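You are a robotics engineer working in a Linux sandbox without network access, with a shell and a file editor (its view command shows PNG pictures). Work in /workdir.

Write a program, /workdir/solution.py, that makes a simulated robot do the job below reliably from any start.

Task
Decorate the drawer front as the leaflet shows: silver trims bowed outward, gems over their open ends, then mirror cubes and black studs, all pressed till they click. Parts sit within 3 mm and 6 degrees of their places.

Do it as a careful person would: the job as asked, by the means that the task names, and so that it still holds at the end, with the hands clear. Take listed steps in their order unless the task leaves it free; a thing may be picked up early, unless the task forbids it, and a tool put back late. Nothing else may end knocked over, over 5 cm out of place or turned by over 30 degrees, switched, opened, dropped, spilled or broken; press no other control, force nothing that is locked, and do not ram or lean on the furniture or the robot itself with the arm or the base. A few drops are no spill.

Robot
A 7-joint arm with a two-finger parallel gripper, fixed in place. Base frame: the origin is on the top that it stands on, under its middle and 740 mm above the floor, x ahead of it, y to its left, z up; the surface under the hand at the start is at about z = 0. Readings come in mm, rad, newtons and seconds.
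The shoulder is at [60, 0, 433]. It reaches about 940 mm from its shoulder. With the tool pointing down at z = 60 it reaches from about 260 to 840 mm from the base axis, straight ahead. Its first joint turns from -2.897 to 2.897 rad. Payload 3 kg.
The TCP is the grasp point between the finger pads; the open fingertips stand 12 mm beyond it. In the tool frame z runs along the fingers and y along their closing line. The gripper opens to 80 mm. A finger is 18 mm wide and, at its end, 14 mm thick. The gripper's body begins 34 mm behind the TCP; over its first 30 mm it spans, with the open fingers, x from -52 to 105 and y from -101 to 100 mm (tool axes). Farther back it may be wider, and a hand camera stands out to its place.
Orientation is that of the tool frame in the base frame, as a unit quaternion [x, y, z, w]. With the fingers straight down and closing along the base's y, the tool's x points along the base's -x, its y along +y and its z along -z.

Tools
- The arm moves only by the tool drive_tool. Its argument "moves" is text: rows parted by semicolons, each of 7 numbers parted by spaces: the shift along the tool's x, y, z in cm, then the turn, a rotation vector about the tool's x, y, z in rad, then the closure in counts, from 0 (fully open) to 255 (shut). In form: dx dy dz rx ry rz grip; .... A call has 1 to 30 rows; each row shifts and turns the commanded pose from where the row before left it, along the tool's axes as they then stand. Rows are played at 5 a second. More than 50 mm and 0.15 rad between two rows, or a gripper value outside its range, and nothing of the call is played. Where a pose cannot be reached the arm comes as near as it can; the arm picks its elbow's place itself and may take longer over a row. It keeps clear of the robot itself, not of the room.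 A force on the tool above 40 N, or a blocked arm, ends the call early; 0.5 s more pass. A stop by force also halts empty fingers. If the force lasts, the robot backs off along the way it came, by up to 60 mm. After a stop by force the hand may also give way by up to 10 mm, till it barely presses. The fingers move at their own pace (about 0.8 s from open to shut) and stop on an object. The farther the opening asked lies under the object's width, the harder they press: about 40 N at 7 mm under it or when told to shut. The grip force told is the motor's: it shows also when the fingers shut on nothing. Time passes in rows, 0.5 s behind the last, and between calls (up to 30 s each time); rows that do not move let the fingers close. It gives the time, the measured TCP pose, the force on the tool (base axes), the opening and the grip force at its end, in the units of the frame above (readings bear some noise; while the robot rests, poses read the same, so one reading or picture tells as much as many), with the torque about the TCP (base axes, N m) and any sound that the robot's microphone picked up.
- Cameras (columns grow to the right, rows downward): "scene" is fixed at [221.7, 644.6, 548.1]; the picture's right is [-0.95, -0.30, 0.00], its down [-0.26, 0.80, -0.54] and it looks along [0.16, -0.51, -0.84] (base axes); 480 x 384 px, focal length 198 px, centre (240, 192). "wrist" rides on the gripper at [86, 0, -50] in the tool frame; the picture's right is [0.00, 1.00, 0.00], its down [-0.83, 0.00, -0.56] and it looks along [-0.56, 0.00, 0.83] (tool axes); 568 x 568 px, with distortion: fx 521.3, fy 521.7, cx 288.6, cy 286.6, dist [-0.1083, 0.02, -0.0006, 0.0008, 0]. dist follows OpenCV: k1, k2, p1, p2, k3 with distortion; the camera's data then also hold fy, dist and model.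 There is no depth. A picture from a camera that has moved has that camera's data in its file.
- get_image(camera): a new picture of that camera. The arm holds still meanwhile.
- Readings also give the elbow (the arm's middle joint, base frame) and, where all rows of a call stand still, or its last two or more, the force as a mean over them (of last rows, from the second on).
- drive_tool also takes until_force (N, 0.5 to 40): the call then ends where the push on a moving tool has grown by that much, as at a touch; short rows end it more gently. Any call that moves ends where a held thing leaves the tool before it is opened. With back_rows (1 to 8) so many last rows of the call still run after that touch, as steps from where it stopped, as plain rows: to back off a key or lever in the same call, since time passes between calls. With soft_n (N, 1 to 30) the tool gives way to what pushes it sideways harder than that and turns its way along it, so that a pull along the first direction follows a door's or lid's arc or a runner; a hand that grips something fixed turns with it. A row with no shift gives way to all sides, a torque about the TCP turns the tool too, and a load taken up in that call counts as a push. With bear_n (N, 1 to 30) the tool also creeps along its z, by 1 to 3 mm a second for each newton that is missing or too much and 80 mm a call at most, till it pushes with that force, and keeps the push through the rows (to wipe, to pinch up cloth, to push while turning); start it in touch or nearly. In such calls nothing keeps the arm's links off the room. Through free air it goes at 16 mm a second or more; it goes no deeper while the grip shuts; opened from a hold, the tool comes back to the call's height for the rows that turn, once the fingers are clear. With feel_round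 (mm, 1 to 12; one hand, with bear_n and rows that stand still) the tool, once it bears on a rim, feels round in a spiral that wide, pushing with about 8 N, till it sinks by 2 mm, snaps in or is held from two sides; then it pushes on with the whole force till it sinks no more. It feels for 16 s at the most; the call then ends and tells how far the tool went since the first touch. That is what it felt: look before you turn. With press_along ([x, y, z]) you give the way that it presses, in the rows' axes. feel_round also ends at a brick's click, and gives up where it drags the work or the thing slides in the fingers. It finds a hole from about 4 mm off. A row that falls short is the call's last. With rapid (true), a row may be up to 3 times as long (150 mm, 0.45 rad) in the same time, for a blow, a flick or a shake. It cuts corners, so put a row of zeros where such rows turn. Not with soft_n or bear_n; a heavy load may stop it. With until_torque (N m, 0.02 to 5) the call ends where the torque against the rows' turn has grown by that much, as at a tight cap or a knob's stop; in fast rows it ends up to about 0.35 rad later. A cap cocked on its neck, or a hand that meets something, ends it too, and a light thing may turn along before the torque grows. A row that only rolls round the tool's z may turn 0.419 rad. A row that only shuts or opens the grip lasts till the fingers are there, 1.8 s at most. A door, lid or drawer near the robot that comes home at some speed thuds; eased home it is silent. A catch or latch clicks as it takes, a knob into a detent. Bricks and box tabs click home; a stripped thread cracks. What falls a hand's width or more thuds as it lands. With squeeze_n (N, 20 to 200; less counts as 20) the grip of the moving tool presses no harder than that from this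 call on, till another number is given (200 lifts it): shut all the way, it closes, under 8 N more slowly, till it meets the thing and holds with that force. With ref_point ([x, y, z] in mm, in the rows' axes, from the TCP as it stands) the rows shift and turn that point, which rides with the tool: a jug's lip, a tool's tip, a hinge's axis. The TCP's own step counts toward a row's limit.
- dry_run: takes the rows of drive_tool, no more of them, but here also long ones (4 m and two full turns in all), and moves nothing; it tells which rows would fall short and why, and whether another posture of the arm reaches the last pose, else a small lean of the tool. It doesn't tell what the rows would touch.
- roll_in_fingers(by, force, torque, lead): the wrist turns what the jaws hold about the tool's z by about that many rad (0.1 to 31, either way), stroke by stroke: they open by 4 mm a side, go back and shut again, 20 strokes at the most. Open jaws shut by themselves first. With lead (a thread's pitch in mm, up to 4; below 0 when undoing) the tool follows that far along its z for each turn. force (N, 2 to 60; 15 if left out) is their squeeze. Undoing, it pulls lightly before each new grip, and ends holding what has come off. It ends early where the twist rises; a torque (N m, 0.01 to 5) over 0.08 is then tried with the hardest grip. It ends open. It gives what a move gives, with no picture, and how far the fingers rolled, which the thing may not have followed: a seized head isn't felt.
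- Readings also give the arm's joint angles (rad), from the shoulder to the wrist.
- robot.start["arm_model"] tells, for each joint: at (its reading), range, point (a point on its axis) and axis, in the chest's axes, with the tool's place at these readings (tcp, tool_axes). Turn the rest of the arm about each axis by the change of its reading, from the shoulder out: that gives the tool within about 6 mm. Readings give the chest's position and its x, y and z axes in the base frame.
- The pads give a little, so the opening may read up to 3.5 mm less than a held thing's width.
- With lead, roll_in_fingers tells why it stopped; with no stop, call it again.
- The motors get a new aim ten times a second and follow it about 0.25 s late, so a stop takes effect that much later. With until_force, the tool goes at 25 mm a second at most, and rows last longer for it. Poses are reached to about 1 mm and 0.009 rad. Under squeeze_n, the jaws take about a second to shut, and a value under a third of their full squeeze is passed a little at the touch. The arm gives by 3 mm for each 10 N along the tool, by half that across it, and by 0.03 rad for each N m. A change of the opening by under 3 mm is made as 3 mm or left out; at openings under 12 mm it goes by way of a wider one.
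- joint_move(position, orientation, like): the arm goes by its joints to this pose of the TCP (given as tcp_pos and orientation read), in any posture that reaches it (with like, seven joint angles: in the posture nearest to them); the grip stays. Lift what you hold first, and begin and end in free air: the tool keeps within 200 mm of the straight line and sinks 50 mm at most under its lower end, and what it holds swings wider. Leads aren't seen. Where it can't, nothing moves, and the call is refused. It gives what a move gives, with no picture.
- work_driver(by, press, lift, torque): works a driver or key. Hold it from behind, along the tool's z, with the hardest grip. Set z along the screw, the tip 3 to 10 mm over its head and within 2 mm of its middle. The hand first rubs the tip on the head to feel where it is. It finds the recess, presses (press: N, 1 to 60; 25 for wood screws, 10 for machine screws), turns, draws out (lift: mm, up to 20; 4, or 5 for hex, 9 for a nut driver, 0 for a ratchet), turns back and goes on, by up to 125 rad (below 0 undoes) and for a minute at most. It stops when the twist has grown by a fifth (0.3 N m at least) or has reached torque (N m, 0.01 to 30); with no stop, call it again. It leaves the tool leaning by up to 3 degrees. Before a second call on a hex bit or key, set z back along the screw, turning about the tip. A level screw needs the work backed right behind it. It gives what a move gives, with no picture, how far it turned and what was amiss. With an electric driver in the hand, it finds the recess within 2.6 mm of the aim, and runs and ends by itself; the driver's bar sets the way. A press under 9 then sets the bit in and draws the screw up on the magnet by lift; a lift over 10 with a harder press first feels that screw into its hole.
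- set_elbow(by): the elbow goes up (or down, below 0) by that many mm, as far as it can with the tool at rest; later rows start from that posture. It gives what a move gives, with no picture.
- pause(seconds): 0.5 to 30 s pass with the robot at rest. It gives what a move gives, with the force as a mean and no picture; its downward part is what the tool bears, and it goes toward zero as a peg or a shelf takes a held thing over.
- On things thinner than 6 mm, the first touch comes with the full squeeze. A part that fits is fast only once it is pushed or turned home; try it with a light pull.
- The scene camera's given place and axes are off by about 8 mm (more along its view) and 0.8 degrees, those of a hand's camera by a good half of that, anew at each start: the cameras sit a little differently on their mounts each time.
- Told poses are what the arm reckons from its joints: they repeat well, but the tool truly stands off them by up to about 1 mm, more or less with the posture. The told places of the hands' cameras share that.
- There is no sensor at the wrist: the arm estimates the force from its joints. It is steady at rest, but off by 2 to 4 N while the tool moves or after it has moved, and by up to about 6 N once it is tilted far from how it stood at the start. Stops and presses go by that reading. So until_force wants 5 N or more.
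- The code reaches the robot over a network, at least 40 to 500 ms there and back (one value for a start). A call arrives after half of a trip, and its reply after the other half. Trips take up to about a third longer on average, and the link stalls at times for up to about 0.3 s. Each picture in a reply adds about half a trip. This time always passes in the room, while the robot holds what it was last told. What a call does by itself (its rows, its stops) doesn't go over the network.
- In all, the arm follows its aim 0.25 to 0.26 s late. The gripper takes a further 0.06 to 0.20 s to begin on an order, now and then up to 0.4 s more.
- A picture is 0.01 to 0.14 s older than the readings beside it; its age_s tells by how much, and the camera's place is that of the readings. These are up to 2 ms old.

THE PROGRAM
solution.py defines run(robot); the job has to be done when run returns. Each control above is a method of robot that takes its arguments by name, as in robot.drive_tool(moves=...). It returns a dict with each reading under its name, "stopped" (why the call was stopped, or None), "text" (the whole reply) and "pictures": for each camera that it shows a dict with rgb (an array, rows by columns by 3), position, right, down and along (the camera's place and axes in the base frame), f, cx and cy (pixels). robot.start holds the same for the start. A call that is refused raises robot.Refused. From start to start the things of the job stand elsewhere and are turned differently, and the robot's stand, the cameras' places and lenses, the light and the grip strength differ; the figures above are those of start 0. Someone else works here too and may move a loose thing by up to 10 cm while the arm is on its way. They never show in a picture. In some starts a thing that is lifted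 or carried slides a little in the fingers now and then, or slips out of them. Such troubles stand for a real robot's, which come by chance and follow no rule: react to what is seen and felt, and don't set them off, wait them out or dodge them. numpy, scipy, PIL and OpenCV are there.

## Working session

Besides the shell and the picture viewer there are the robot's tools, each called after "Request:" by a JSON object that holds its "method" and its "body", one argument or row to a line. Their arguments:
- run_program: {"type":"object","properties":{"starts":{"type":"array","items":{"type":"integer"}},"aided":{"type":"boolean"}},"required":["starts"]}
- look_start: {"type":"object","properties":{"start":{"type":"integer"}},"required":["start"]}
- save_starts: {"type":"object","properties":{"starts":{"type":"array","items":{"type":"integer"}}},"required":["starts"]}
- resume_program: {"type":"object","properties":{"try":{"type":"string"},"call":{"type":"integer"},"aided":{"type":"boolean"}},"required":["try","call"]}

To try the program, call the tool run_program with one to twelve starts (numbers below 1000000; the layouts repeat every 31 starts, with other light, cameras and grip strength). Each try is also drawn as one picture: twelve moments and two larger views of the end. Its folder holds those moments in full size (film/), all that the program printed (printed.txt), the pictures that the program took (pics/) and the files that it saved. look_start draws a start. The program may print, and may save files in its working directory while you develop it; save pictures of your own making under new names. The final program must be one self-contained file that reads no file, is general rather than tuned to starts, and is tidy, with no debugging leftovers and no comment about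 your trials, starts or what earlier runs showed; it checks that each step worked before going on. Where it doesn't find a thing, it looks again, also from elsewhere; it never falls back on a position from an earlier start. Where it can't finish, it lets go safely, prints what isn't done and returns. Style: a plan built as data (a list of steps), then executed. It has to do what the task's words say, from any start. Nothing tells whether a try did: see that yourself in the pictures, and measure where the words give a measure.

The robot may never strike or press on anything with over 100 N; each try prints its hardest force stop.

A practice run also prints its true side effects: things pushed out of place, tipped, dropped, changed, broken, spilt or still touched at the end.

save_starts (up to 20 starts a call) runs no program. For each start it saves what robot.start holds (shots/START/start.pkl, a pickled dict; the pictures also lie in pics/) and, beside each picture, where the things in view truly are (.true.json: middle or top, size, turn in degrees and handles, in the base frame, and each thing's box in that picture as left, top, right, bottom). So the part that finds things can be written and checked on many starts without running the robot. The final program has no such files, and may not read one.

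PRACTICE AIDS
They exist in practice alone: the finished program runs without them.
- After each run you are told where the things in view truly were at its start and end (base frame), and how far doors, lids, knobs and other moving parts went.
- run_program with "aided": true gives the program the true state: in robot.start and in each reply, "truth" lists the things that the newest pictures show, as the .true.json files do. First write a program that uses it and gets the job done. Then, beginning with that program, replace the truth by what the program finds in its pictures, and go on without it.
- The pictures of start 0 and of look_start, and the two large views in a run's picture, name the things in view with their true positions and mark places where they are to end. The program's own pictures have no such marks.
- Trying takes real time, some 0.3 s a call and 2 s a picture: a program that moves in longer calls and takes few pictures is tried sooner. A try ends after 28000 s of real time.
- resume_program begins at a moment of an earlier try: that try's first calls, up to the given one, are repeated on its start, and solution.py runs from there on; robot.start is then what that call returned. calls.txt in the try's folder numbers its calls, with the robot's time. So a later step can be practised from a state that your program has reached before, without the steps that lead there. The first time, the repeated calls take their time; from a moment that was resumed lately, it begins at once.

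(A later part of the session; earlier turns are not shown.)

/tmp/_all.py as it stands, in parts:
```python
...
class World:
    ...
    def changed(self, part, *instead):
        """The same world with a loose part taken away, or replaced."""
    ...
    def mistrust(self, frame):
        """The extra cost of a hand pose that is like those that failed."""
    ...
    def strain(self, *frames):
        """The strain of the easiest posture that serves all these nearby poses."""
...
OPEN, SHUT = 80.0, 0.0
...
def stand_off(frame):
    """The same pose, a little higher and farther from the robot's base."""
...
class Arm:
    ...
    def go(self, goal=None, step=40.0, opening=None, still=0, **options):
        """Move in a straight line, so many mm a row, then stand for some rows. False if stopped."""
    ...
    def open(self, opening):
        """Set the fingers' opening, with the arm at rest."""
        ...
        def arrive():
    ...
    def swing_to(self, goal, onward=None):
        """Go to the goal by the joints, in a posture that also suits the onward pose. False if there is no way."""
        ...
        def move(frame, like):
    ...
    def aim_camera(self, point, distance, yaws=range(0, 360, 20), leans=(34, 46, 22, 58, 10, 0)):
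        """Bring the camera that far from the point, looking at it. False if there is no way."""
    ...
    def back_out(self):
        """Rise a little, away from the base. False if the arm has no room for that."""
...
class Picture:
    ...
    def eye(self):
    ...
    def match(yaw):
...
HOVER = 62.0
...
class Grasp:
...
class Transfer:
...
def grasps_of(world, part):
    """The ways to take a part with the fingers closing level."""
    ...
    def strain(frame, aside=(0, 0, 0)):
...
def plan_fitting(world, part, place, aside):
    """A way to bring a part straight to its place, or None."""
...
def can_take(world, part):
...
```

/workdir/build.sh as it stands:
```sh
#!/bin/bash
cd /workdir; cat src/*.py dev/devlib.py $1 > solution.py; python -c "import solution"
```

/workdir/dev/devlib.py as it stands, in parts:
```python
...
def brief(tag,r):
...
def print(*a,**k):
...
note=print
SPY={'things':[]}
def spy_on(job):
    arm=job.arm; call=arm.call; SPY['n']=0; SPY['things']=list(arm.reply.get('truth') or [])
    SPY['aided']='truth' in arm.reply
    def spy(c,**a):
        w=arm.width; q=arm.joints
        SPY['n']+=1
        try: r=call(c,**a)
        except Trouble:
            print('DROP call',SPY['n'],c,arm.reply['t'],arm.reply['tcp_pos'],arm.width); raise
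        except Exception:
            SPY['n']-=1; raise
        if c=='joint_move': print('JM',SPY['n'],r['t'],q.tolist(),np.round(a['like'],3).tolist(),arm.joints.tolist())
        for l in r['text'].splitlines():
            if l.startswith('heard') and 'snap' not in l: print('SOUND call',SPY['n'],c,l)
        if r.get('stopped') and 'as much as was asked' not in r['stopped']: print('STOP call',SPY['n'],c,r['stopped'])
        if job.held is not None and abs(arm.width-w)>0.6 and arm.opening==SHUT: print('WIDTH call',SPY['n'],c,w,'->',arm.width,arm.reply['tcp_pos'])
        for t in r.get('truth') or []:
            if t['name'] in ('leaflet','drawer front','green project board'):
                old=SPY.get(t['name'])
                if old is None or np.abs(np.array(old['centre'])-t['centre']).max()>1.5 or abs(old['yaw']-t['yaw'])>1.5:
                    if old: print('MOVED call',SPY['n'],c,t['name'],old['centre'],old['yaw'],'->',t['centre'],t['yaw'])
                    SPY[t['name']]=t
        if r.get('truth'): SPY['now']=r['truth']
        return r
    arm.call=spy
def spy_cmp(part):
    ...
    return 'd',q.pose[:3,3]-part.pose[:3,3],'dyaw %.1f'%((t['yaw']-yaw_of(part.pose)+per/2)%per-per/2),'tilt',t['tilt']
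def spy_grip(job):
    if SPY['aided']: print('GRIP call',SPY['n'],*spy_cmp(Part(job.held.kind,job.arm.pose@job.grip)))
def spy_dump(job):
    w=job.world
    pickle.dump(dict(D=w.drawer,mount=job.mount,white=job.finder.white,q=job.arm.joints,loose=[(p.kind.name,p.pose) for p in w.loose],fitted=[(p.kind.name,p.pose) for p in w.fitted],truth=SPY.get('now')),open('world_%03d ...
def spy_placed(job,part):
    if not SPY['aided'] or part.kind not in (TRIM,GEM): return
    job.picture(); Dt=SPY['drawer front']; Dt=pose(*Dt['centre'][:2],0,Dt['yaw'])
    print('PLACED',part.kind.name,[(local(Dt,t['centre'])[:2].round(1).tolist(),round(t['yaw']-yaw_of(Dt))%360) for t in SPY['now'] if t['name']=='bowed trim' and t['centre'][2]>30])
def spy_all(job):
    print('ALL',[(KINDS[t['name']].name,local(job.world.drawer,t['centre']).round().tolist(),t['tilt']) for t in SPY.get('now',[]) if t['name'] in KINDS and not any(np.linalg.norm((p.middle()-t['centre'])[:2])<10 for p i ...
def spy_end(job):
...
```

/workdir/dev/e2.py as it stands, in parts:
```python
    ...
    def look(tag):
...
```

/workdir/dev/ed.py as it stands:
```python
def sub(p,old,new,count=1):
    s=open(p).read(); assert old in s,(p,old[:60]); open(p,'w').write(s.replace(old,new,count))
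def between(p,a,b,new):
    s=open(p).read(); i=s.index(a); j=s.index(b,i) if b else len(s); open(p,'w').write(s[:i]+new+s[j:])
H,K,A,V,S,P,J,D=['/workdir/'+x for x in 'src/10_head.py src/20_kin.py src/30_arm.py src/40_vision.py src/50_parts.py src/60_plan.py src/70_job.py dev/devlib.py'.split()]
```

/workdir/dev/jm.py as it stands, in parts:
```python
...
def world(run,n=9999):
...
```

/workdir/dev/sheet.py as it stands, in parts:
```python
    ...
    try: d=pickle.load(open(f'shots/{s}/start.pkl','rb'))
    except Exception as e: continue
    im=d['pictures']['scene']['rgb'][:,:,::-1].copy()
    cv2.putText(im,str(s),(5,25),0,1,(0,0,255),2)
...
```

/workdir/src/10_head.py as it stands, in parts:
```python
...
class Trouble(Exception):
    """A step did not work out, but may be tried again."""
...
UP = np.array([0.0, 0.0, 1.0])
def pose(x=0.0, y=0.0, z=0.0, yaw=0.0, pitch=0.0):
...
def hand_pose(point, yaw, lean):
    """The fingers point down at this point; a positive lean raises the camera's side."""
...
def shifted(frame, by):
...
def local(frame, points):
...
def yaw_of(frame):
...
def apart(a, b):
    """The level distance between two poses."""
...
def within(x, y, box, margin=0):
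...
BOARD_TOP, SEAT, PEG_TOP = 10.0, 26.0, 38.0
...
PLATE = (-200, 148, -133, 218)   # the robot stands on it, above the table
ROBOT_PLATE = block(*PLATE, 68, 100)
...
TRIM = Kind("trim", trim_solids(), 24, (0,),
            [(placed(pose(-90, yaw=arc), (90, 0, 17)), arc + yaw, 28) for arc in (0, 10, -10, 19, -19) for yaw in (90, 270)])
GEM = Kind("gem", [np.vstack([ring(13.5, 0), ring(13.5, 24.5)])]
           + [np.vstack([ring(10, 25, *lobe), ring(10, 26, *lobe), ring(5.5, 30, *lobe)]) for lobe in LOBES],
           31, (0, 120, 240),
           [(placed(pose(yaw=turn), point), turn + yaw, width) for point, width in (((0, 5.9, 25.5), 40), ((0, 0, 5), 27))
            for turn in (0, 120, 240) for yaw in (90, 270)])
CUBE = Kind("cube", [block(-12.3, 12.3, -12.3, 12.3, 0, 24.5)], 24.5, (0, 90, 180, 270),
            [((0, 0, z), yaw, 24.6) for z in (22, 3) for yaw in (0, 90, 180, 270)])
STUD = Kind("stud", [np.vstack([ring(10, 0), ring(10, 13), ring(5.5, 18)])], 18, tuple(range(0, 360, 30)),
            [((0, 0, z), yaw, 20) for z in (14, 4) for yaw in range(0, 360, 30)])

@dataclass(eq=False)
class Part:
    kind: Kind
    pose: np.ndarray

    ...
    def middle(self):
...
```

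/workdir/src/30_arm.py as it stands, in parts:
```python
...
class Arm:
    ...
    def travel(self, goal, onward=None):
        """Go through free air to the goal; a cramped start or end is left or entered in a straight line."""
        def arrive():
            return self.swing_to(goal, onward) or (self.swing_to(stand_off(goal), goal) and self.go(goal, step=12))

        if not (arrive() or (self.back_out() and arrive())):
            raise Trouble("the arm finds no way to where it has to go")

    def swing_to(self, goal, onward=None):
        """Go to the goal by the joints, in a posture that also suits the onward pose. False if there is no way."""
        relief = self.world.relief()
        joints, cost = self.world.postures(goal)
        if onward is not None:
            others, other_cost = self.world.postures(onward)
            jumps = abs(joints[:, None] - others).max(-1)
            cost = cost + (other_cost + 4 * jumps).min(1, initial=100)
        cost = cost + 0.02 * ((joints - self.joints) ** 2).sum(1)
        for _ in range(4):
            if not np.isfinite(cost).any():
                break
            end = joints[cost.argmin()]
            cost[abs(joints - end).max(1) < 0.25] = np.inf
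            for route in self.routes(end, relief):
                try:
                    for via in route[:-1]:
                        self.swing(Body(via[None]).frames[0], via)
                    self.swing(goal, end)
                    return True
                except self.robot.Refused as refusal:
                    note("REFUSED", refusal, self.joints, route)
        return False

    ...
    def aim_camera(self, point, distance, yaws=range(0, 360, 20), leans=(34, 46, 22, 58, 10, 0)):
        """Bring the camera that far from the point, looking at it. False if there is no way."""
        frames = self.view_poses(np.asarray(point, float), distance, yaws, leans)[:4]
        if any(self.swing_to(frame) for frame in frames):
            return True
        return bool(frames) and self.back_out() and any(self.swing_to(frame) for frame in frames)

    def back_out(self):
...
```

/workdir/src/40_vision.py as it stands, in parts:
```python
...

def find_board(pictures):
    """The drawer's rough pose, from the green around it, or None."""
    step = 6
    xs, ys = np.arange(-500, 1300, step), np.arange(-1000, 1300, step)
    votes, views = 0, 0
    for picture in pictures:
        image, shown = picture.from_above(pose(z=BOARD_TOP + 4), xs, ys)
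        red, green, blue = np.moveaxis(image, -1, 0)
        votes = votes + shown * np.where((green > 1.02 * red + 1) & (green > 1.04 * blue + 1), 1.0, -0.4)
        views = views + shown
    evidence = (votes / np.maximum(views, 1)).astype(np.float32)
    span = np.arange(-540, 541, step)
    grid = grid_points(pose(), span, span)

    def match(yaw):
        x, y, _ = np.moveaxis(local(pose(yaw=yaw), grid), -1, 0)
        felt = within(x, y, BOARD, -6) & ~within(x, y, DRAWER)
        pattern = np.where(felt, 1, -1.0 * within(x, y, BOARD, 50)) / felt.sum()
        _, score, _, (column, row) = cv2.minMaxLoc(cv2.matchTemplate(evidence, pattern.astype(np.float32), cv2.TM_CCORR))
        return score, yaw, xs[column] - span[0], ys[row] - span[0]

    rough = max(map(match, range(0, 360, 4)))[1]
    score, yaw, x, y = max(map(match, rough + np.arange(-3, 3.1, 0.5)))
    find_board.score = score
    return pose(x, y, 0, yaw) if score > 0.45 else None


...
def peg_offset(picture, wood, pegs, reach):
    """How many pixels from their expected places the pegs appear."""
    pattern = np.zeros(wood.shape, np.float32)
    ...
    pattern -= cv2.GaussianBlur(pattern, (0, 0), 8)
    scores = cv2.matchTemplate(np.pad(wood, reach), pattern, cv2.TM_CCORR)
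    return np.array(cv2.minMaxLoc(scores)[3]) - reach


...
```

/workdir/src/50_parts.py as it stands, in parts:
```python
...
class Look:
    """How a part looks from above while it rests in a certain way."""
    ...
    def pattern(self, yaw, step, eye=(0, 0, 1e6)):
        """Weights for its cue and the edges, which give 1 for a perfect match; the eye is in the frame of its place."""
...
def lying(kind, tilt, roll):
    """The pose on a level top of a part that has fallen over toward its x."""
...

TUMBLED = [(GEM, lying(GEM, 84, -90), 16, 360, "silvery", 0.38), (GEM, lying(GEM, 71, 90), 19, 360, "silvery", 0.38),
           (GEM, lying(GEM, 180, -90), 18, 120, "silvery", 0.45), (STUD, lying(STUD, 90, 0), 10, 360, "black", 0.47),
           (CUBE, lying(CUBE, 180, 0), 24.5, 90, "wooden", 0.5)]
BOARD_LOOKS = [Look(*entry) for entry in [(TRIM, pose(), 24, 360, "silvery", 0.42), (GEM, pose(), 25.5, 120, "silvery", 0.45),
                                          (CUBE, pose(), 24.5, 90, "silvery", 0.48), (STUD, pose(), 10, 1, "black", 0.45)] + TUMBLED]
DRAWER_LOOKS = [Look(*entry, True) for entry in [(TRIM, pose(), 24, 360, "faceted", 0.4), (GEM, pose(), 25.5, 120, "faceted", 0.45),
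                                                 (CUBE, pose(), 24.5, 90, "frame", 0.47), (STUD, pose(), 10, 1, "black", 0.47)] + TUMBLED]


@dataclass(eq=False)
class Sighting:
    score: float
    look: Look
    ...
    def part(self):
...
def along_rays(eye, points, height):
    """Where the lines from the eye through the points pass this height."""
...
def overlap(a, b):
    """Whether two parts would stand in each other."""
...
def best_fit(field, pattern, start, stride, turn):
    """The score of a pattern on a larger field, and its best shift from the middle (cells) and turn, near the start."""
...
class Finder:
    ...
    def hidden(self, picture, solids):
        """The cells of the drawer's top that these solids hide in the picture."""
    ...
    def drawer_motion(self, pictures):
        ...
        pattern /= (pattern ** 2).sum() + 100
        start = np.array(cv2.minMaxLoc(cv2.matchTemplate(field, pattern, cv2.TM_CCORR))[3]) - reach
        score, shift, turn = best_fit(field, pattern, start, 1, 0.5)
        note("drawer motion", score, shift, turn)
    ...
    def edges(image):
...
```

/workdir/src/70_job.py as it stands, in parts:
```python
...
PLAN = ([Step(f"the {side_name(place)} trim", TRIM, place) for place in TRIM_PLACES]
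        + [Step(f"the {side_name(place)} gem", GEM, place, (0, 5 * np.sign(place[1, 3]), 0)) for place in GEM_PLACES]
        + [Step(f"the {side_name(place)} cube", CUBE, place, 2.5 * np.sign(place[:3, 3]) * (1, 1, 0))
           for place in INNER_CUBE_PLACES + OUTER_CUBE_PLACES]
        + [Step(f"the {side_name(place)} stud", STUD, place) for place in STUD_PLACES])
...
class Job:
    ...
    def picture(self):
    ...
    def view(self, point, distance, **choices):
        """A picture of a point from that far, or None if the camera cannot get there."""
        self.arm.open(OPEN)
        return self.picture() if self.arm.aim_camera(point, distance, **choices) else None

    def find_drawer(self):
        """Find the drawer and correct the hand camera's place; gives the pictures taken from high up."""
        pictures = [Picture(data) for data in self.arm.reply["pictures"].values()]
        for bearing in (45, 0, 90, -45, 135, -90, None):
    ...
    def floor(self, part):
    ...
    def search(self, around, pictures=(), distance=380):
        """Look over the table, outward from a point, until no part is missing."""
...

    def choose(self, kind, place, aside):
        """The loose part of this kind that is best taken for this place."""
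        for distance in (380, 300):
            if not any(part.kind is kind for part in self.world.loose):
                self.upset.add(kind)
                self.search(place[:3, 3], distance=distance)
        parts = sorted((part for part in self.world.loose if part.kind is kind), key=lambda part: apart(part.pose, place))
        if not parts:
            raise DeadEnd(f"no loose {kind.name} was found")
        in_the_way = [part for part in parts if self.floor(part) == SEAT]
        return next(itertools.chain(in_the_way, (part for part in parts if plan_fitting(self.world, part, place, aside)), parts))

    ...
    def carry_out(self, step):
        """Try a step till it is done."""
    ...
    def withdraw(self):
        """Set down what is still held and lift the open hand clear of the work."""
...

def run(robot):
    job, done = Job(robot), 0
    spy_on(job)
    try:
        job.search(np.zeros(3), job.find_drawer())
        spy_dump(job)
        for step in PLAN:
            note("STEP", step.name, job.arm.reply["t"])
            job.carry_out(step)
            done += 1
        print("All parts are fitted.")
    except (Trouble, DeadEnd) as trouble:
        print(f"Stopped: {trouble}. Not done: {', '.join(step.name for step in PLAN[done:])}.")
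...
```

```bash
cd /workdir && grep -c REFUSED runs/035_*/log.txt; grep -v "^JM\|^  press\|^  eased" runs/035_start30/log.txt | grep -A22 "STEP the right stud" | cut -c1-330 | uniq | head -40; grep -h REFUSED runs/035_*/log.txt | cut -c1-90 | sed -E 's/[0-9.]+/N/g' | sort | uniq -c
```

```text
runs/035_start19/log.txt:4
runs/035_start22/log.txt:6
runs/035_start27/log.txt:5
runs/035_start28/log.txt:0
runs/035_start29/log.txt:4
runs/035_start30/log.txt:52
STEP the right stud 692.5
inspect stud [(7, 0.67), (3, 0.81)]
pick stud grasp [210.69 -75.41  27.35] yaw 180 z [-0.34  0.   -0.94] open 36
shut #374 t 715.2 [210.7, -74.8, 28.0] F [1.3, 0.1, 1.1] T [-0.11, 0.08, -0.05] w 18.2 24.4 []
REFUSED it found no way there; nothing moved [-0.62  0.65  0.5   2.71  2.11 -0.4   0.9 ] [array([ 0.02,  0.36,  0.28,  2.8 ,  0.94,  0.09, -0.87]), array([ 0.44,  0.37,  0.27,  2.76, -0.09,  0.36, -2.86])]
REFUSED it found no way there; nothing moved [-0.62  0.65  0.5   2.71  2.11 -0.4   0.9 ] [array([-1.31,  0.02,  0.98,  2.65,  0.84,  0.37,  1.12]), array([-0.46, -0.3 ,  0.  ,  2.5 ,  0.  ,  0.95,  0.9 ]), array([ 0.82, -0.3 ,  0.  ,  2.5 ,  0.  ,  0.95, -2.86]), array([ 0.44,  0.37,  0.27,  2.76, -0.09,  0.36, -2.86])]
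REFUSED it found no way there; nothing moved [-0.62  0.65  0.5   2.71  2.11 -0.4   0.9 ] [array([ 0.18,  0.35,  0.15,  2.82,  0.99,  0.08, -0.89]), array([ 0.71,  0.36,  0.08,  2.76,  0.18,  0.36, -3.05])]
REFUSED it found no way there; nothing moved [-0.62  0.65  0.5   2.71  2.11 -0.4   0.9 ] [array([-1.31,  0.02,  0.98,  2.65,  0.84,  0.37,  1.12]), array([-0.46, -0.3 ,  0.  ,  2.5 ,  0.  ,  0.95,  0.9 ]), array([ 0.82, -0.3 ,  0.  ,  2.5 ,  0.  ,  0.95, -3.05]), array([ 0.71,  0.36,  0.08,  2.76,  0.18,  0.36, -3.05])]
REFUSED it found no way there; nothing moved [-0.62  0.65  0.5   2.71  2.11 -0.4   0.9 ] [array([ 0.34,  0.35,  0.03,  2.83,  1.03,  0.09, -0.92]), array([ 0.97,  0.36, -0.11,  2.75,  0.42,  0.39, -3.22])]
REFUSED it found no way there; nothing moved [-0.62  0.65  0.5   2.71  2.11 -0.4   0.9 ] [array([-1.31,  0.02,  0.98,  2.65,  0.84,  0.37,  1.12]), array([-0.46, -0.3 ,  0.  ,  2.5 ,  0.  ,  0.95,  0.9 ]), array([ 0.82, -0.3 ,  0.  ,  2.5 ,  0.  ,  0.95, -3.22]), array([ 0.97,  0.36, -0.11,  2.75,  0.42,  0.39, -3.22])]
REFUSED it found no way there; nothing moved [-0.62  0.65  0.5   2.71  2.11 -0.4   0.9 ] [array([-0.15,  0.38,  0.43,  2.78,  0.86,  0.09, -0.82]), array([ 0.2 ,  0.41,  0.44,  2.75, -0.36,  0.38, -2.67])]
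REFUSED it found no way there; nothing moved [-0.62  0.65  0.5   2.71  2.11 -0.4   0.9 ] [array([-1.31,  0.02,  0.98,  2.65,  0.84,  0.37,  1.12]), array([-0.46, -0.3 ,  0.  ,  2.5 ,  0.  ,  0.95,  0.9 ]), array([ 0.82, -0.3 ,  0.  ,  2.5 ,  0.  ,  0.95, -2.67]), array([ 0.2 ,  0.41,  0.44,  2.75, -0.36,  0.38, -2.67])]
REFUSED it found no way there; nothing moved [-0.62  0.65  0.5   2.71  2.11 -0.4   0.9 ] [array([ 0.7 ,  0.26,  0.09,  2.68,  0.13,  0.54, -3.  ])]
REFUSED it found no way there; nothing moved [-0.62  0.65  0.5   2.71  2.11 -0.4   0.9 ] [array([-1.31,  0.02,  0.98,  2.65,  0.84,  0.37,  1.12]), array([-0.46, -0.3 ,  0.  ,  2.5 ,  0.  ,  0.95,  0.9 ]), array([ 0.82, -0.3 ,  0.  ,  2.5 ,  0.  ,  0.95, -3.  ]), array([ 0.7 ,  0.26,  0.09,  2.68,  0.13,  0.54, -3.  ])]
REFUSED it found no way there; nothing moved [-0.62  0.65  0.5   2.71  2.11 -0.4   0.9 ] [array([ 0.97,  0.26, -0.15,  2.68,  0.27,  0.56, -3.1 ])]
REFUSED it found no way there; nothing moved [-0.62  0.65  0.5   2.71  2.11 -0.4   0.9 ] [array([-1.31,  0.02,  0.98,  2.65,  0.84,  0.37,  1.12]), array([-0.46, -0.3 ,  0.  ,  2.5 ,  0.  ,  0.95,  0.9 ]), array([ 0.82, -0.3 ,  0.  ,  2.5 ,  0.  ,  0.95, -3.1 ]), array([ 0.97,  0.26, -0.15,  2.68,  0.27,  0.56, -3.1 ])]
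REFUSED it found no way there; nothing moved [-0.62  0.65  0.5   2.71  2.11 -0.4   0.9 ] [array([ 0.45,  0.27,  0.31,  2.68,  0.  ,  0.54, -2.91])]
REFUSED it found no way there; nothing moved [-0.62  0.65  0.5   2.71  2.11 -0.4   0.9 ] [array([-1.31,  0.02,  0.98,  2.65,  0.84,  0.37,  1.12]), array([-0.46, -0.3 ,  0.  ,  2.5 ,  0.  ,  0.95,  0.9 ]), array([ 0.82, -0.3 ,  0.  ,  2.5 ,  0.  ,  0.95, -2.91]), array([ 0.45,  0.27,  0.31,  2.68,  0.  ,  0.54, -2.91])]
REFUSED it found no way there; nothing moved [-0.62  0.65  0.5   2.71  2.11 -0.4   0.9 ] [array([ 0.18,  0.31,  0.54,  2.68, -0.17,  0.55, -2.79])]
REFUSED it found no way there; nothing moved [-0.62  0.65  0.5   2.71  2.11 -0.4   0.9 ] [array([-1.31,  0.02,  0.98,  2.65,  0.84,  0.37,  1.12]), array([-0.46, -0.3 ,  0.  ,  2.5 ,  0.  ,  0.95,  0.9 ]), array([ 0.82, -0.3 ,  0.  ,  2.5 ,  0.  ,  0.95, -2.79]), array([ 0.18,  0.31,  0.54,  2.68, -0.17,  0.55, -2.79])]
REFUSED it found no way there; nothing moved [-0.81  0.59  0.62  2.58  2.34 -0.57  0.57] [array([-0.05,  0.34,  0.31,  2.74,  1.01,  0.  , -0.99]), array([ 0.44,  0.37,  0.27,  2.76, -0.09,  0.36, -2.86])]
REFUSED it found no way there; nothing moved [-0.81  0.59  0.62  2.58  2.34 -0.57  0.57] [array([-0.49,  0.04,  0.15,  2.58,  1.01,  0.25,  0.74]), array([-0.46, -0.3 ,  0.  ,  2.5 ,  0.  ,  0.95,  0.57]), array([ 0.82, -0.3 ,  0.  ,  2.5 ,  0.  ,  0.95, -2.86]), array([ 0.44,  0.37,  0.27,  2.76, -0.09,  0.36, -2.86])]
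REFUSED it found no way there; nothing moved [-0.81  0.59  0.62  2.58  2.34 -0.57  0.57] [array([ 0.71,  0.36,  0.08,  2.76,  0.18,  0.36, -3.05])]
      1 REFUSED it found no way there; nothing moved [ N  N  N  N -N  N -N] [
      4 REFUSED it found no way there; nothing moved [ N  N -N    N  N    N  N] [
      2 REFUSED it found no way there; nothing moved [ N -N   N    N   N    N -N ] [
      1 REFUSED it found no way there; nothing moved [ N -N  -N    N   N    N -N] [
      1 REFUSED it found no way there; nothing moved [ N -N -N  N -N  N -N] [
     16 REFUSED it found no way there; nothing moved [-N  N  N   N  N -N   N ] [
     32 REFUSED it found no way there; nothing moved [-N  N  N  N  N -N  N] [
      4 REFUSED it found no way there; nothing moved [-N  N  N  N  N -N -N] [
      6 REFUSED it found no way there; nothing moved [N N N   N N N N] [array([
      4 REFUSED it found no way there; nothing moved [N N N N N N N] [array([
```

```bash
cd /workdir && grep -v "^  press\|^  eased\|^REFUSED" runs/035_start30/log.txt | grep -A32 "STEP the right stud" | cut -c1-200 | sed -n '3,32p'; echo; grep -h REFUSED runs/03[345]_*/log.txt | sed -E 's/REFUSED it found no way there; nothing moved //; s/\) *,.*//; s/\)\]//; s/\[array\(//' | tr -s ' ' | awk -F']' '!s[$1]++' | cut -c1-120 | head -30
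```

```text
inspect stud [(7, 0.67), (3, 0.81)]
pick stud grasp [210.69 -75.41  27.35] yaw 180 z [-0.34  0.   -0.94] open 36
JM 370 709.0 [-0.335, 0.239, -0.073, 2.862, -0.026, 0.632, -0.037] [-0.609, 0.648, 0.49, 2.703, 2.109, -0.4, 0.903] [-0.604, 0.646, 0.483, 2.702, 2.119, -0.394, 0.895]
shut #374 t 715.2 [210.7, -74.8, 28.0] F [1.3, 0.1, 1.1] T [-0.11, 0.08, -0.05] w 18.2 24.4 []
the right stud: the arm finds no way to where it has to go
set down [394.88 -96.36  10.  ] [394.89 -96.39  28.  ] [-0.34  0.   -0.94]
JM 379 741.6 [-0.412, 0.468, 0.122, 2.456, 2.855, -0.572, -0.026] [-0.462, 0.398, 0.139, 2.557, 1.068, 0.014, -1.396] [-0.487, 0.398, 0.162, 2.56, 1.047, 0.002, -1.377]
JM 380 745.0 [-0.487, 0.398, 0.162, 2.56, 1.047, 0.002, -1.377] [-0.632, 0.458, 0.291, 2.571, -0.503, 0.519, -3.001] [-0.646, 0.461, 0.304, 2.567, -0.504, 0.525, -2.998]
touch -0.6 #383 t 751.4 [394.7, -95.9, 27.4] F [0.2, -1.1, 0.5] T [0.18, 0.02, 0.03] w 18.2 23.8 ['stopped in row 9']
JM 387 761.4 [-0.651, 0.464, 0.305, 2.569, -0.525, 0.518, -2.988] [0.58, 0.192, 0.104, 2.619, -0.032, 0.925, 0.017] [0.56, 0.194, 0.122, 2.618, -0.038, 0.927, 0.024]
JM 389 764.3 [0.56, 0.194, 0.122, 2.618, -0.038, 0.927, 0.024] [1.057, 0.623, 0.058, 1.853, 0.004, 1.259, 0.065] [1.033, 0.621, 0.084, 1.857, -0.01, 1.255, 0.08]
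drawer motion 0.8956926465034485 [-1.    0.98] -0.01302994749759592
JM 391 772.8 [1.033, 0.621, 0.084, 1.857, -0.01, 1.255, 0.08] [1.123, -0.3, 0.0, 2.5, 0.0, 0.95, 0.08] [1.122, -0.3, 0.002, 2.501, 0.0, 0.948, 0.084]
JM 392 776.2 [1.122, -0.3, 0.002, 2.501, 0.0, 0.948, 0.084] [-0.357, -0.3, 0.0, 2.5, 0.0, 0.95, 0.28] [-0.346, -0.297, -0.01, 2.498, -0.005, 0.955, 0.281]
JM 393 778.4 [-0.346, -0.297, -0.01, 2.498, -0.005, 0.955, 0.281] [-0.622, 0.457, 0.146, 2.395, 0.332, 0.833, 0.28] [-0.6, 0.456, 0.127, 2.395, 0.339, 0.836, 0.276]
inspect stud [(7, 0.65), (3, 0.79)]
hole 0.18
pick stud grasp [395.51 -96.72  26.38] yaw 30 z [-0.15 -0.09 -0.98] open 36
JM 397 788.2 [-0.6, 0.456, 0.127, 2.395, 0.339, 0.834, 0.276] [0.163, 0.45, -0.308, 2.715, 0.197, 0.138, -0.845] [0.141, 0.447, -0.298, 2.716, 0.152, 0.138, -0.813]
shut #400 t 793.4 [395.5, -96.5, 26.1] F [0.2, -0.5, 1.0] T [-0.19, 0.13, 0.0] w 19.0 23.9 []
JM 403 797.4 [0.136, 0.447, -0.295, 2.716, 0.14, 0.138, -0.803] [0.298, 0.349, -0.049, 2.801, -0.141, 0.165, -0.127] [0.293, 0.351, -0.042, 2.798, -0.134, 0.169, -0.133]
JM 404 799.5 [0.293, 0.351, -0.042, 2.798, -0.134, 0.169, -0.133] [0.483, 0.376, 0.181, 2.846, -0.407, 0.106, 0.544] [0.492, 0.375, 0.176, 2.847, -0.389, 0.106, 0.532]
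GRIP call 409 d [-0.42  0.97  1.1 ] dyaw -0.0 tilt 0
slide stud 0.44 1.67
tap [0. 0. 0.] [-0.14 -0.35  0.6 ] #410 t 812.5 [260.0, 213.4, 42.7] F [-0.3, 0.2, 0.4] T [-0.04, -0.03, 0.07] w 19.0 24.0 ['stopped in row 2']
RESULT clicked
STEP the left stud 819.0
JM 416 823.4 [0.447, 0.328, 0.229, 2.866, -0.36, 0.134, 0.51] [0.629, 0.654, 0.367, 2.138, -0.01, 0.423, 0.999] [0.644, 0.651, 0.354, 2.135, 0.017, 0.431, 0.981]
JM 417 825.7 [0.644, 0.651, 0.354, 2.135, 0.017, 0.431, 0.981] [0.841, 1.127, 0.466, 1.353, 0.289, 0.625, 1.502] [0.852, 1.126, 0.454, 1.344, 0.298, 0.639, 1.499]
inspect stud [(7, 0.69), (3, 0.84)]

[0.2 0.45 0.01 2.88 1.95 0.04 1.39] [-0.22, 0.59, 0.75, 2.95, 1.38, -0.4 , 1.77]
[1.01 1.35 0.55 1.12 0.74 0.31 1.39] [ 1.31, 1.08, 0.12, 1.23, -0.19, 1.33, -3.22]
[-1.15 0.36 0.31 2.95 -0.72 0.37 -2.71] [ 0.47, 0.67, -0.79, 2.71, -2. , -0.44, -1.4 ]
[ 0.27 0.02 -0.29 2.81 -1.07 0.24 -2.11] [-0.63, -0.3 , 0. , 2.5 , 0. , 0.95, -2.71]
[-0.07 0.03 0.08 2.63 0.85 0.33 0.92] [ 0.06, -0.3 , 0. , 2.5 , 0. , 0.95, -2.11]
[ 0.14 -0.14 -0.07 2.94 0.26 0.71 1.98] [ 0.16, -0.14, -0.09, 2.94, 0.26, 0.71, 1.98]
[0.23 0.45 0.03 2.87 2.04 0.03 1.35] [ 0.42, 0.32, -0.05, 2.93, 0.64, 0.1 , -0.53]
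[-0.18 0.43 -0.05 2.52 -1.4 0.13 -1.35] [-0.1 , 0.64, 0.07, 2.11, -1.08, 0.41, -1.61]
[-0.07 -0.3 0.01 2.5 0.01 0.95 -0.66] [-0.1 , -0.3 , 0. , 2.5 , 0. , 0.95, -1.35]
[-0.03 -0.3 -0.02 2.5 -0.01 0.95 -0.91] [-0.05, -0.3 , 0. , 2.5 , 0. , 0.95, -0.66]
[-0.05 -0.3 -0. 2.5 0. 0.95 -0.4 ] [-0.05, -0.3 , 0. , 2.5 , 0. , 0.95, -0.91]
[-0.08 -0.3 0.03 2.5 0.01 0.95 1.75] [-0.05, -0.3 , 0. , 2.5 , 0. , 0.95, -0.4 ]
[-0.05 -0.3 -0.01 2.5 0. 0.95 1.48] [-0.05, -0.3 , 0. , 2.5 , 0. , 0.95, 1.75]
[-0.09 0.04 -0.09 2.56 -1.16 0.28 0.58] [ 0.12, 0.04, -0.3 , 2.56, -1.14, 0.28, 0.57]
[-0.12 0.04 -0.06 2.56 -1.15 0.29 -0.29] [-0.13, -0.3 , 0. , 2.5 , 0. , 0.95, 0.58]
[ 0.08 0.03 -0.25 2.54 -1.25 0.29 -0.04] [-0.13, -0.3 , 0. , 2.5 , 0. , 0.95, -0.29]
[-0.19 0.04 0.14 2.54 1.25 0.32 1.28] [-0.12, -0.3 , 0. , 2.5 , 0. , 0.95, -0.04]
[-0.2 0.04 0.12 2.45 1. 0.38 1.52] [-0.21, 0.47, -0.22, 2.74, -2.15, -0.19, -0.63]
[-0.05 -0.3 -0. 2.5 -0. 0.95 -0.62] [-0.08, -0.3 , 0. , 2.5 , 0. , 0.95, 1.52]
[-0.01 -0.3 -0.04 2.5 -0.02 0.95 -0.88] [-0.05, -0.3 , 0. , 2.5 , 0. , 0.95, -0.62]
[-0.07 -0.3 0.02 2.5 0.01 0.95 1.75] [-0.05, -0.3 , 0. , 2.5 , 0. , 0.95, -0.88]
[-0.11 0.02 -0.1 2.62 -1.07 0.41 0.58] [-0.45, 0.02, 0.24, 2.62, -1.08, 0.41, 0.59]
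[-0.52 0.02 0.31 2.62 -1.09 0.41 -0.46] [-0.22, -0.3 , 0. , 2.5 , 0. , 0.95, 0.58]
[-0.01 0.04 -0.17 2.56 -1.14 0.28 -0.3 ] [-0.21, -0.3 , 0. , 2.5 , 0. , 0.95, -0.46]
[-0.07 -0.3 0.02 2.5 0.01 0.95 1.46] [-0.13, -0.3 , 0. , 2.5 , 0. , 0.95, -0.3 ]
[ 0.21 0.04 -0.38 2.54 -1.25 0.28 0.69] [ 0.39, 0.04, -0.55, 2.54, -1.25, 0.28, 0.69]
[ 0.05 0.03 -0.21 2.54 -1.27 0.29 -0.02] [-0.12, -0.3 , 0. , 2.5 , 0. , 0.95, 0.69]
[-0.2 0.04 0.15 2.54 1.24 0.31 1.29] [-0.11, -0.3 , 0. , 2.5 , 0. , 0.95, -0.02]
[0.34 0.44 0.09 2.88 2. 0.04 1.57] [ 0.62, 0.41, 0.14, 2.61, 0.89, 0.29, -0.13]
[ 0.16 0.41 -0.11 2.88 -2.13 -0.06 -0.95] [ 1.03, 0.48, -0.36, 2.72, 0.16, -0.05, 1.31]
```

```bash
cd /workdir && cp -r src src_dev_035 && cp dev/devlib.py dev/devlib_035.py && cat > /tmp/e.py <<'E'
exec(open('/workdir/dev/ed.py').read())
import re
sub(A,'''                except self.robot.Refused as refusal:
                    note("REFUSED", refusal, self.joints, route)
''','''                except self.robot.Refused:
                    continue
''')
for p in (A,V,S,P,J):
    s=open(p).read()
    s=''.join(l for l in s.splitlines(True) if not re.match(r'\s*(note\(|brief\(|spy_\w+\(|self\.ref = |find_board\.score|calibrate\.info)',l))
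    open(p,'w').write(s)
sub(A,'''        def arrive():
            return self.swing_to(goal, onward) or (self.swing_to(stand_off(goal), goal) and self.go(goal, step=12))

        if not (arrive() or (self.back_out() and arrive())):
            raise Trouble("the arm finds no way to where it has to go")
''','''        def arrive():
            return self.swing_to(goal, onward) or (self.swing_to(stand_off(goal), goal) and self.go(goal, step=12))

        if not self.persist(arrive):
            raise Trouble("the arm finds no way to where it has to go")

    def persist(self, move):
        """Try a move; where the arm is too cramped for it, back out a little and try again."""
        return move() or any(self.back_out() and move() for _ in range(3))
''')
sub(A,'''        if any(self.swing_to(frame) for frame in frames):
            return True
        return bool(frames) and self.back_out() and any(self.swing_to(frame) for frame in frames)
''','''        return bool(frames) and self.persist(lambda: any(self.swing_to(frame) for frame in frames))
''')
s=open(D).read()
head=s[:s.index('def spy_grip')]
head=head.replace("""        except Exception:
            SPY['n']-=1; raise""","""        except Exception as e:
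            SPY['n']-=1; print('REFUSED',e,q,np.round(a.get('like',0),2)); raise""").replace("def spy_on(job):\n","def spy_on(job):\n    SPY['job']=job\n")
dump=s[s.index('def spy_dump'):s.index('def spy_placed')]
rest=s[s.index('def spy_all'):]
open(D,'w').write(head+dump+rest+'''
def wrap(owner,name,before=None,after=None):
    old=getattr(owner,name) if owner else globals()[name]
    def new(*a,**k):
        if before: before(*a,**k)
        r=old(*a,**k)
        if after: after(r,*a,**k)
        return r
    if owner: setattr(owner,name,new)
    else: globals()[name]=new
def _where(j,p): return p and (p.kind.name,local(j.world.drawer,p.middle()).round(1).tolist(),'tilt %.0f'%np.degrees(np.arccos(np.clip(p.pose[2,2],-1,1))))
wrap(Job,'__init__',after=lambda r,j,robot: spy_on(j))
wrap(Job,'carry_out',lambda j,s:(print('STEP',s.name,j.arm.reply['t']),s is PLAN[0] and spy_dump(j)))
wrap(Job,'recover',lambda j:spy_dump(j),lambda r,j:spy_all(j))
wrap(Job,'inspect',after=lambda r,j,p:print('inspect #%d'%SPY['n'],_where(j,p),'->',_where(j,r),*(spy_cmp(r) if r and SPY['aided'] else [])))
wrap(Job,'search',after=lambda r,j,*a,**k:print('search #%d'%SPY['n'],[_where(j,p) for p in j.world.loose]))
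wrap(Job,'pick',lambda j,t:print('pick',t.part.kind.name,t.grasp.hand[:3,3],'yaw %.0f'%(yaw_of(t.grasp.hand)+180),'z',t.grasp.hand[:3,2],'open',t.grasp.opening),lambda r,j,t:brief('lifted',j.arm.reply))
wrap(Job,'set_down',lambda j,t:print('set down',t[:3,3],t[:3,2]))
wrap(Job,'push',lambda j,p,a,b:print('push',p.kind.name,a[:3,3],b[:3,3]),lambda r,j,*a:brief('pushed',j.arm.reply))
wrap(Job,'press',after=lambda r,j,*a:brief('  press %s'%r,j.arm.reply))
wrap(Job,'press_on_top',after=lambda r,j,p:print('proud %.1f'%r))
wrap(Job,'find_socket',after=lambda r,j,p:print('socket',_where(j,p)))
wrap(Job,'withdraw',after=lambda r,j:spy_end(j))
wrap(Finder,'drawer_motion',after=lambda r,f,p:print('drawer motion',r is not None and (r[:2,3],round(yaw_of(r),2))))
wrap(Finder,'sharpen',after=lambda r,f,p,s:print('  look',(BOARD_LOOKS+DRAWER_LOOKS).index(r.look),'%.2f'%r.score))
wrap(None,'next_tap',lambda p,k,m:print('miss',m[-1]))
wrap(None,'has_slid',after=lambda r,*a:print('slid',r,'#%d'%SPY['n'],*(spy_cmp(Part(SPY['job'].held.kind,SPY['job'].arm.pose@SPY['job'].grip)) if SPY['aided'] else [])))
''')
E
python3 /tmp/e.py; grep -n "note\|brief\|spy_\|\.ref\b" src/*.py; python3 -m pyflakes <(cat src/*.py) 2>&1 | head; cat src/*.py | awk 'length>120' | wc -l; cat src/*.py | awk 'length>125' | cut -c1-160
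```

```text
python3.13: No module named pyflakes
26
BOARD_LOOKS = [Look(*entry) for entry in [(TRIM, pose(), 24, 360, "silvery", 0.42), (GEM, pose(), 25.5, 120, "silvery", 0.45),
                                          (CUBE, pose(), 24.5, 90, "silvery", 0.48), (STUD, pose(), 10, 1, "black", 0.45)] + TUMBLED]
DRAWER_LOOKS = [Look(*entry, True) for entry in [(TRIM, pose(), 24, 360, "faceted", 0.4), (GEM, pose(), 25.5, 120, "faceted", 0.45),
                                                 (CUBE, pose(), 24.5, 90, "frame", 0.47), (STUD, pose(), 10, 1, "black", 0.47)] + TUMBLED]
    return np.logical_or(*(within(*np.moveaxis(along_rays(eye, points, z)[..., :2], -1, 0), PLATE, 4) for z in ROBOT_PLATE[:2, 2]))
        image, weight = (cv2.warpAffine(layer, warp, grey.shape[::-1], borderMode=cv2.BORDER_REPLICATE) for layer in (grey, mask))
    return [(cost, pose(*spot, yaw) @ rest) for cost, spot in free_spots(world, part) for yaw in range(0, 360, 30) for rest in rests]
            hands = (hand_pose((*(part.middle() - back * way)[:2], height), heading + turn, lean) for back in range(18, 80, 3))
        """Take a close look at the spots on the drawer, not yet checked, that a picture shows to be most like a lost part."""
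        return next(itertools.chain(in_the_way, (part for part in parts if plan_fitting(self.world, part, place, aside)), parts))
```

```bash
cd /workdir && cat > /tmp/e.py <<'E'
exec(open('/workdir/dev/ed.py').read())
between(S,'TUMBLED = ','\n\n@dataclass(eq=False)\nclass Sighting','''TUMBLED = [(GEM, lying(GEM, 84, -90), 16, 360, "silvery", 0.38),
           (GEM, lying(GEM, 71, 90), 19, 360, "silvery", 0.38),
           (GEM, lying(GEM, 180, -90), 18, 120, "silvery", 0.45),
           (STUD, lying(STUD, 90, 0), 10, 360, "black", 0.47),
           (CUBE, lying(CUBE, 180, 0), 24.5, 90, "wooden", 0.5)]
UPRIGHT_ON_BOARD = [(TRIM, pose(), 24, 360, "silvery", 0.42), (GEM, pose(), 25.5, 120, "silvery", 0.45),
                    (CUBE, pose(), 24.5, 90, "silvery", 0.48), (STUD, pose(), 10, 1, "black", 0.45)]
UPRIGHT_ON_DRAWER = [(TRIM, pose(), 24, 360, "faceted", 0.4), (GEM, pose(), 25.5, 120, "faceted", 0.45),
                     (CUBE, pose(), 24.5, 90, "frame", 0.47), (STUD, pose(), 10, 1, "black", 0.47)]
BOARD_LOOKS = [Look(*entry) for entry in UPRIGHT_ON_BOARD + TUMBLED]
DRAWER_LOOKS = [Look(*entry, on_drawer=True) for entry in UPRIGHT_ON_DRAWER + TUMBLED]
''')
sub(S,'''    return np.logical_or(*(within(*np.moveaxis(along_rays(eye, points, z)[..., :2], -1, 0), PLATE, 4) for z in ROBOT_PLATE[:2, 2]))''',
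'''    crossings = (along_rays(eye, points, z) for z in ROBOT_PLATE[:2, 2])
    return np.logical_or(*(within(crossing[..., 0], crossing[..., 1], PLATE, 4) for crossing in crossings))''')
sub(S,'''        image, weight = (cv2.warpAffine(layer, warp, grey.shape[::-1], borderMode=cv2.BORDER_REPLICATE) for layer in (grey, mask))''',
'''        image, weight = (cv2.warpAffine(layer, warp, grey.shape[::-1], borderMode=cv2.BORDER_REPLICATE)
                         for layer in (grey, mask))''')
sub(P,'''    return [(cost, pose(*spot, yaw) @ rest) for cost, spot in free_spots(world, part) for yaw in range(0, 360, 30) for rest in rests]''',
'''    return [(cost, pose(*spot, yaw) @ rest)
            for cost, spot in free_spots(world, part) for yaw in range(0, 360, 30) for rest in rests]''')
sub(P,'''            hands = (hand_pose((*(part.middle() - back * way)[:2], height), heading + turn, lean) for back in range(18, 80, 3))''',
'''            over_part = hand_pose((*part.middle()[:2], height), heading + turn, lean)
            hands = (shifted(over_part, -back * way) for back in range(18, 80, 3))''')
sub(J,'"""Take a close look at the spots on the drawer, not yet checked, that a picture shows to be most like a lost part."""','"""Look closely at the unchecked spots on the drawer that a picture shows to be most like a lost part."""')
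sub(J,'''        in_the_way = [part for part in parts if self.floor(part) == SEAT]
        return next(itertools.chain(in_the_way, (part for part in parts if plan_fitting(self.world, part, place, aside)), parts))''',
'''        in_the_way = (part for part in parts if self.floor(part) == SEAT)
        ready = (part for part in parts if plan_fitting(self.world, part, place, aside))
        return next(itertools.chain(in_the_way, ready, parts))''')
E
python3 /tmp/e.py; grep -n '.\{121,\}' src/*.py
```

```text
src/10_head.py:152:            [(placed(pose(-90, yaw=arc), (90, 0, 17)), arc + yaw, 28) for arc in (0, 10, -10, 19, -19) for yaw in (90, 270)])
src/10_head.py:156:           [(placed(pose(yaw=turn), point), turn + yaw, width) for point, width in (((0, 5.9, 25.5), 40), ((0, 0, 5), 27))
src/40_vision.py:59:        _, score, _, (column, row) = cv2.minMaxLoc(cv2.matchTemplate(evidence, pattern.astype(np.float32), cv2.TM_CCORR))
src/50_parts.py:52:        outside, inside = (cv2.distanceTransform(np.uint8(mask == value), cv2.DIST_L2, 5) * step / fine for value in (0, 1))
src/50_parts.py:134:        return -float((cv2.warpAffine(field, warp, size, flags=cv2.INTER_LINEAR | cv2.WARP_INVERSE_MAP) * pattern).sum())
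src/50_parts.py:163:        return local(self.world.drawer, along_rays(picture.eye(), points, SEAT))[..., :2] - (self.TOP[0][0], self.TOP[1][0])
src/50_parts.py:166:        """The drawer's top from above: its colours and its shades relative to its white, masked where it does not show."""
src/50_parts.py:179:        darkest, brightest = ndimage.minimum_filter(self.bare.filled(9), 5), ndimage.maximum_filter(self.bare.filled(-9), 5)
src/50_parts.py:206:            half, level = len(look.pattern(0, step)) // 2, look.level + (SEAT if look.on_drawer else min(floor, BOARD_TOP))
src/50_parts.py:269:    field = np.pad(edges(after.rgb.mean(-1)), ((reach,), (reach,), (0,)))[y:y + height + 2 * reach, x:x + width + 2 * reach]
src/60_plan.py:43:                    yield Grasp(shifted(hand, rise * UP), width, width + spare, most - rise, cost + world.mistrust(hand))
src/60_plan.py:132:    return any(np.isfinite(world.strain(grasp.hand, shifted(grasp.hand, HOVER * UP))) for grasp in grasps_of(world, part))
src/60_plan.py:161:        if np.isfinite(world.strain(start, shifted(start, HOVER * UP), end)) and can_take(world.changed(part, moved), moved):
src/60_plan.py:171:    shifts = np.array([(PLATE[1] + 10 - x.min(), 0, 0), (0, PLATE[2] - 10 - y.max(), 0), (0, PLATE[3] + 10 - y.min(), 0)])
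src/70_job.py:149:        for part in [part for part in parts if not any(overlap(part, other) for other in self.world.loose + checked)][:3]:
src/70_job.py:357:        parts = sorted((part for part in self.world.loose if part.kind is kind), key=lambda part: apart(part.pose, place))
```

```bash
cd /workdir && cat > /tmp/e.py <<'E'
exec(open('/workdir/dev/ed.py').read())
sub(H,'arc + yaw, 28) for arc in','arc + yaw, 28)\n             for arc in')
sub(H,'turn + yaw, width) for point, width in','turn + yaw, width)\n            for point, width in')
sub(V,'''        _, score, _, (column, row) = cv2.minMaxLoc(cv2.matchTemplate(evidence, pattern.astype(np.float32), cv2.TM_CCORR))''',
'''        score, (column, row) = best_match(evidence, pattern)''')
sub(V,'''def find_board(''','''def best_match(field, pattern):
    """The best score of a pattern on a larger field, and the column and row of its corner there."""
    _, score, _, corner = cv2.minMaxLoc(cv2.matchTemplate(np.float32(field), np.float32(pattern), cv2.TM_CCORR))
    return score, np.array(corner)


def find_board(''')
sub(V,'''    scores = cv2.matchTemplate(np.pad(wood, reach), pattern, cv2.TM_CCORR)
    return np.array(cv2.minMaxLoc(scores)[3]) - reach''','''    return best_match(np.pad(wood, reach), pattern)[1] - reach''')
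sub(S,'''        start = np.array(cv2.minMaxLoc(cv2.matchTemplate(field, pattern, cv2.TM_CCORR))[3]) - reach
        score, shift, turn = best_fit(field, pattern, start, 1, 0.5)''','''        score, shift, turn = best_fit(field, pattern, best_match(field, pattern)[1] - reach, 1, 0.5)''')
sub(S,'* step / fine for value in (0, 1))','* step / fine\n                           for value in (0, 1))')
sub(S,'''        return -float((cv2.warpAffine(field, warp, size, flags=cv2.INTER_LINEAR | cv2.WARP_INVERSE_MAP) * pattern).sum())''',
'''        window = cv2.warpAffine(field, warp, size, flags=cv2.INTER_LINEAR | cv2.WARP_INVERSE_MAP)
        return -float((window * pattern).sum())''')
sub(S,'''        return local(self.world.drawer, along_rays(picture.eye(), points, SEAT))[..., :2] - (self.TOP[0][0], self.TOP[1][0])''',
'''        behind = local(self.world.drawer, along_rays(picture.eye(), points, SEAT))
        return behind[..., :2] - (self.TOP[0][0], self.TOP[1][0])''')
sub(S,"its colours and its shades relative to its white, masked where it does not show.","its colours, and its shades relative to its white, masked where hidden.")
sub(S,'''        darkest, brightest = ndimage.minimum_filter(self.bare.filled(9), 5), ndimage.maximum_filter(self.bare.filled(-9), 5)''',
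'''        darkest = ndimage.minimum_filter(self.bare.filled(9), 5)
        brightest = ndimage.maximum_filter(self.bare.filled(-9), 5)''')
sub(S,'''            half, level = len(look.pattern(0, step)) // 2, look.level + (SEAT if look.on_drawer else min(floor, BOARD_TOP))''',
'''            half = len(look.pattern(0, step)) // 2
            level = look.level + (SEAT if look.on_drawer else min(floor, BOARD_TOP))''')
sub(S,'''    field = np.pad(edges(after.rgb.mean(-1)), ((reach,), (reach,), (0,)))[y:y + height + 2 * reach, x:x + width + 2 * reach]
    scores = []''','''    field = np.pad(edges(after.rgb.mean(-1)), ((reach,), (reach,), (0,)))
    field, scores = field[y:y + height + 2 * reach, x:x + width + 2 * reach], []''')
sub(P,'''                    yield Grasp(shifted(hand, rise * UP), width, width + spare, most - rise, cost + world.mistrust(hand))''',
'''                    cost += world.mistrust(hand)
                    yield Grasp(shifted(hand, rise * UP), width, width + spare, most - rise, cost)''')
sub(P,'HOVER * UP))) for grasp in grasps_of(world, part))','HOVER * UP)))\n               for grasp in grasps_of(world, part))')
sub(P,'''        if np.isfinite(world.strain(start, shifted(start, HOVER * UP), end)) and can_take(world.changed(part, moved), moved):''',
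'''        in_reach = np.isfinite(world.strain(start, shifted(start, HOVER * UP), end))
        if in_reach and can_take(world.changed(part, moved), moved):''')
sub(P,'''    shifts = np.array([(PLATE[1] + 10 - x.min(), 0, 0), (0, PLATE[2] - 10 - y.max(), 0), (0, PLATE[3] + 10 - y.min(), 0)])
    return min(shifts, key=np.linalg.norm)''','''    shifts = (PLATE[1] + 10 - x.min(), 0, 0), (0, PLATE[2] - 10 - y.max(), 0), (0, PLATE[3] + 10 - y.min(), 0)
    return min(np.array(shifts), key=np.linalg.norm)''')
sub(J,'''        for part in [part for part in parts if not any(overlap(part, other) for other in self.world.loose + checked)][:3]:''',
'''        parts = [part for part in parts if not any(overlap(part, other) for other in self.world.loose + checked)]
        for part in parts[:3]:''')
between(J,'    def choose','        if not parts:','''    def choose(self, kind, place, aside):
        """The loose part of this kind that is best taken for this place."""
        for distance in (380, 300):
            if not any(part.kind is kind for part in self.world.loose):
                self.upset.add(kind)
                self.search(place[:3, 3], distance=distance)
        parts = [part for part in self.world.loose if part.kind is kind]
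        parts.sort(key=lambda part: apart(part.pose, place))
''')
sub(J,'''        arm.open(OPEN)
        arm.back_out()
''','''        arm.open(OPEN)
        arm.back_out()
        if self.world.drawer is not None:
            with contextlib.suppress(Trouble):
                arm.aim_camera(self.world.drawer[:3, 3], 480)
''')
between(J,'def run(robot)',None,'''def run(robot):
    job, done = Job(robot), 0
    try:
        job.search(np.zeros(3), job.find_drawer())
        for step in PLAN:
            job.carry_out(step)
            done += 1
        print("All parts are fitted.")
    except (Trouble, DeadEnd, robot.Refused) as reason:
        print(f"Stopped: {reason}. Not done: {', '.join(step.name for step in PLAN[done:])}.")
    job.withdraw()
''')
E
python3 /tmp/e.py; grep -n '.\{121,\}' src/*.py; ./build.sh
```

```text
(no output)
```

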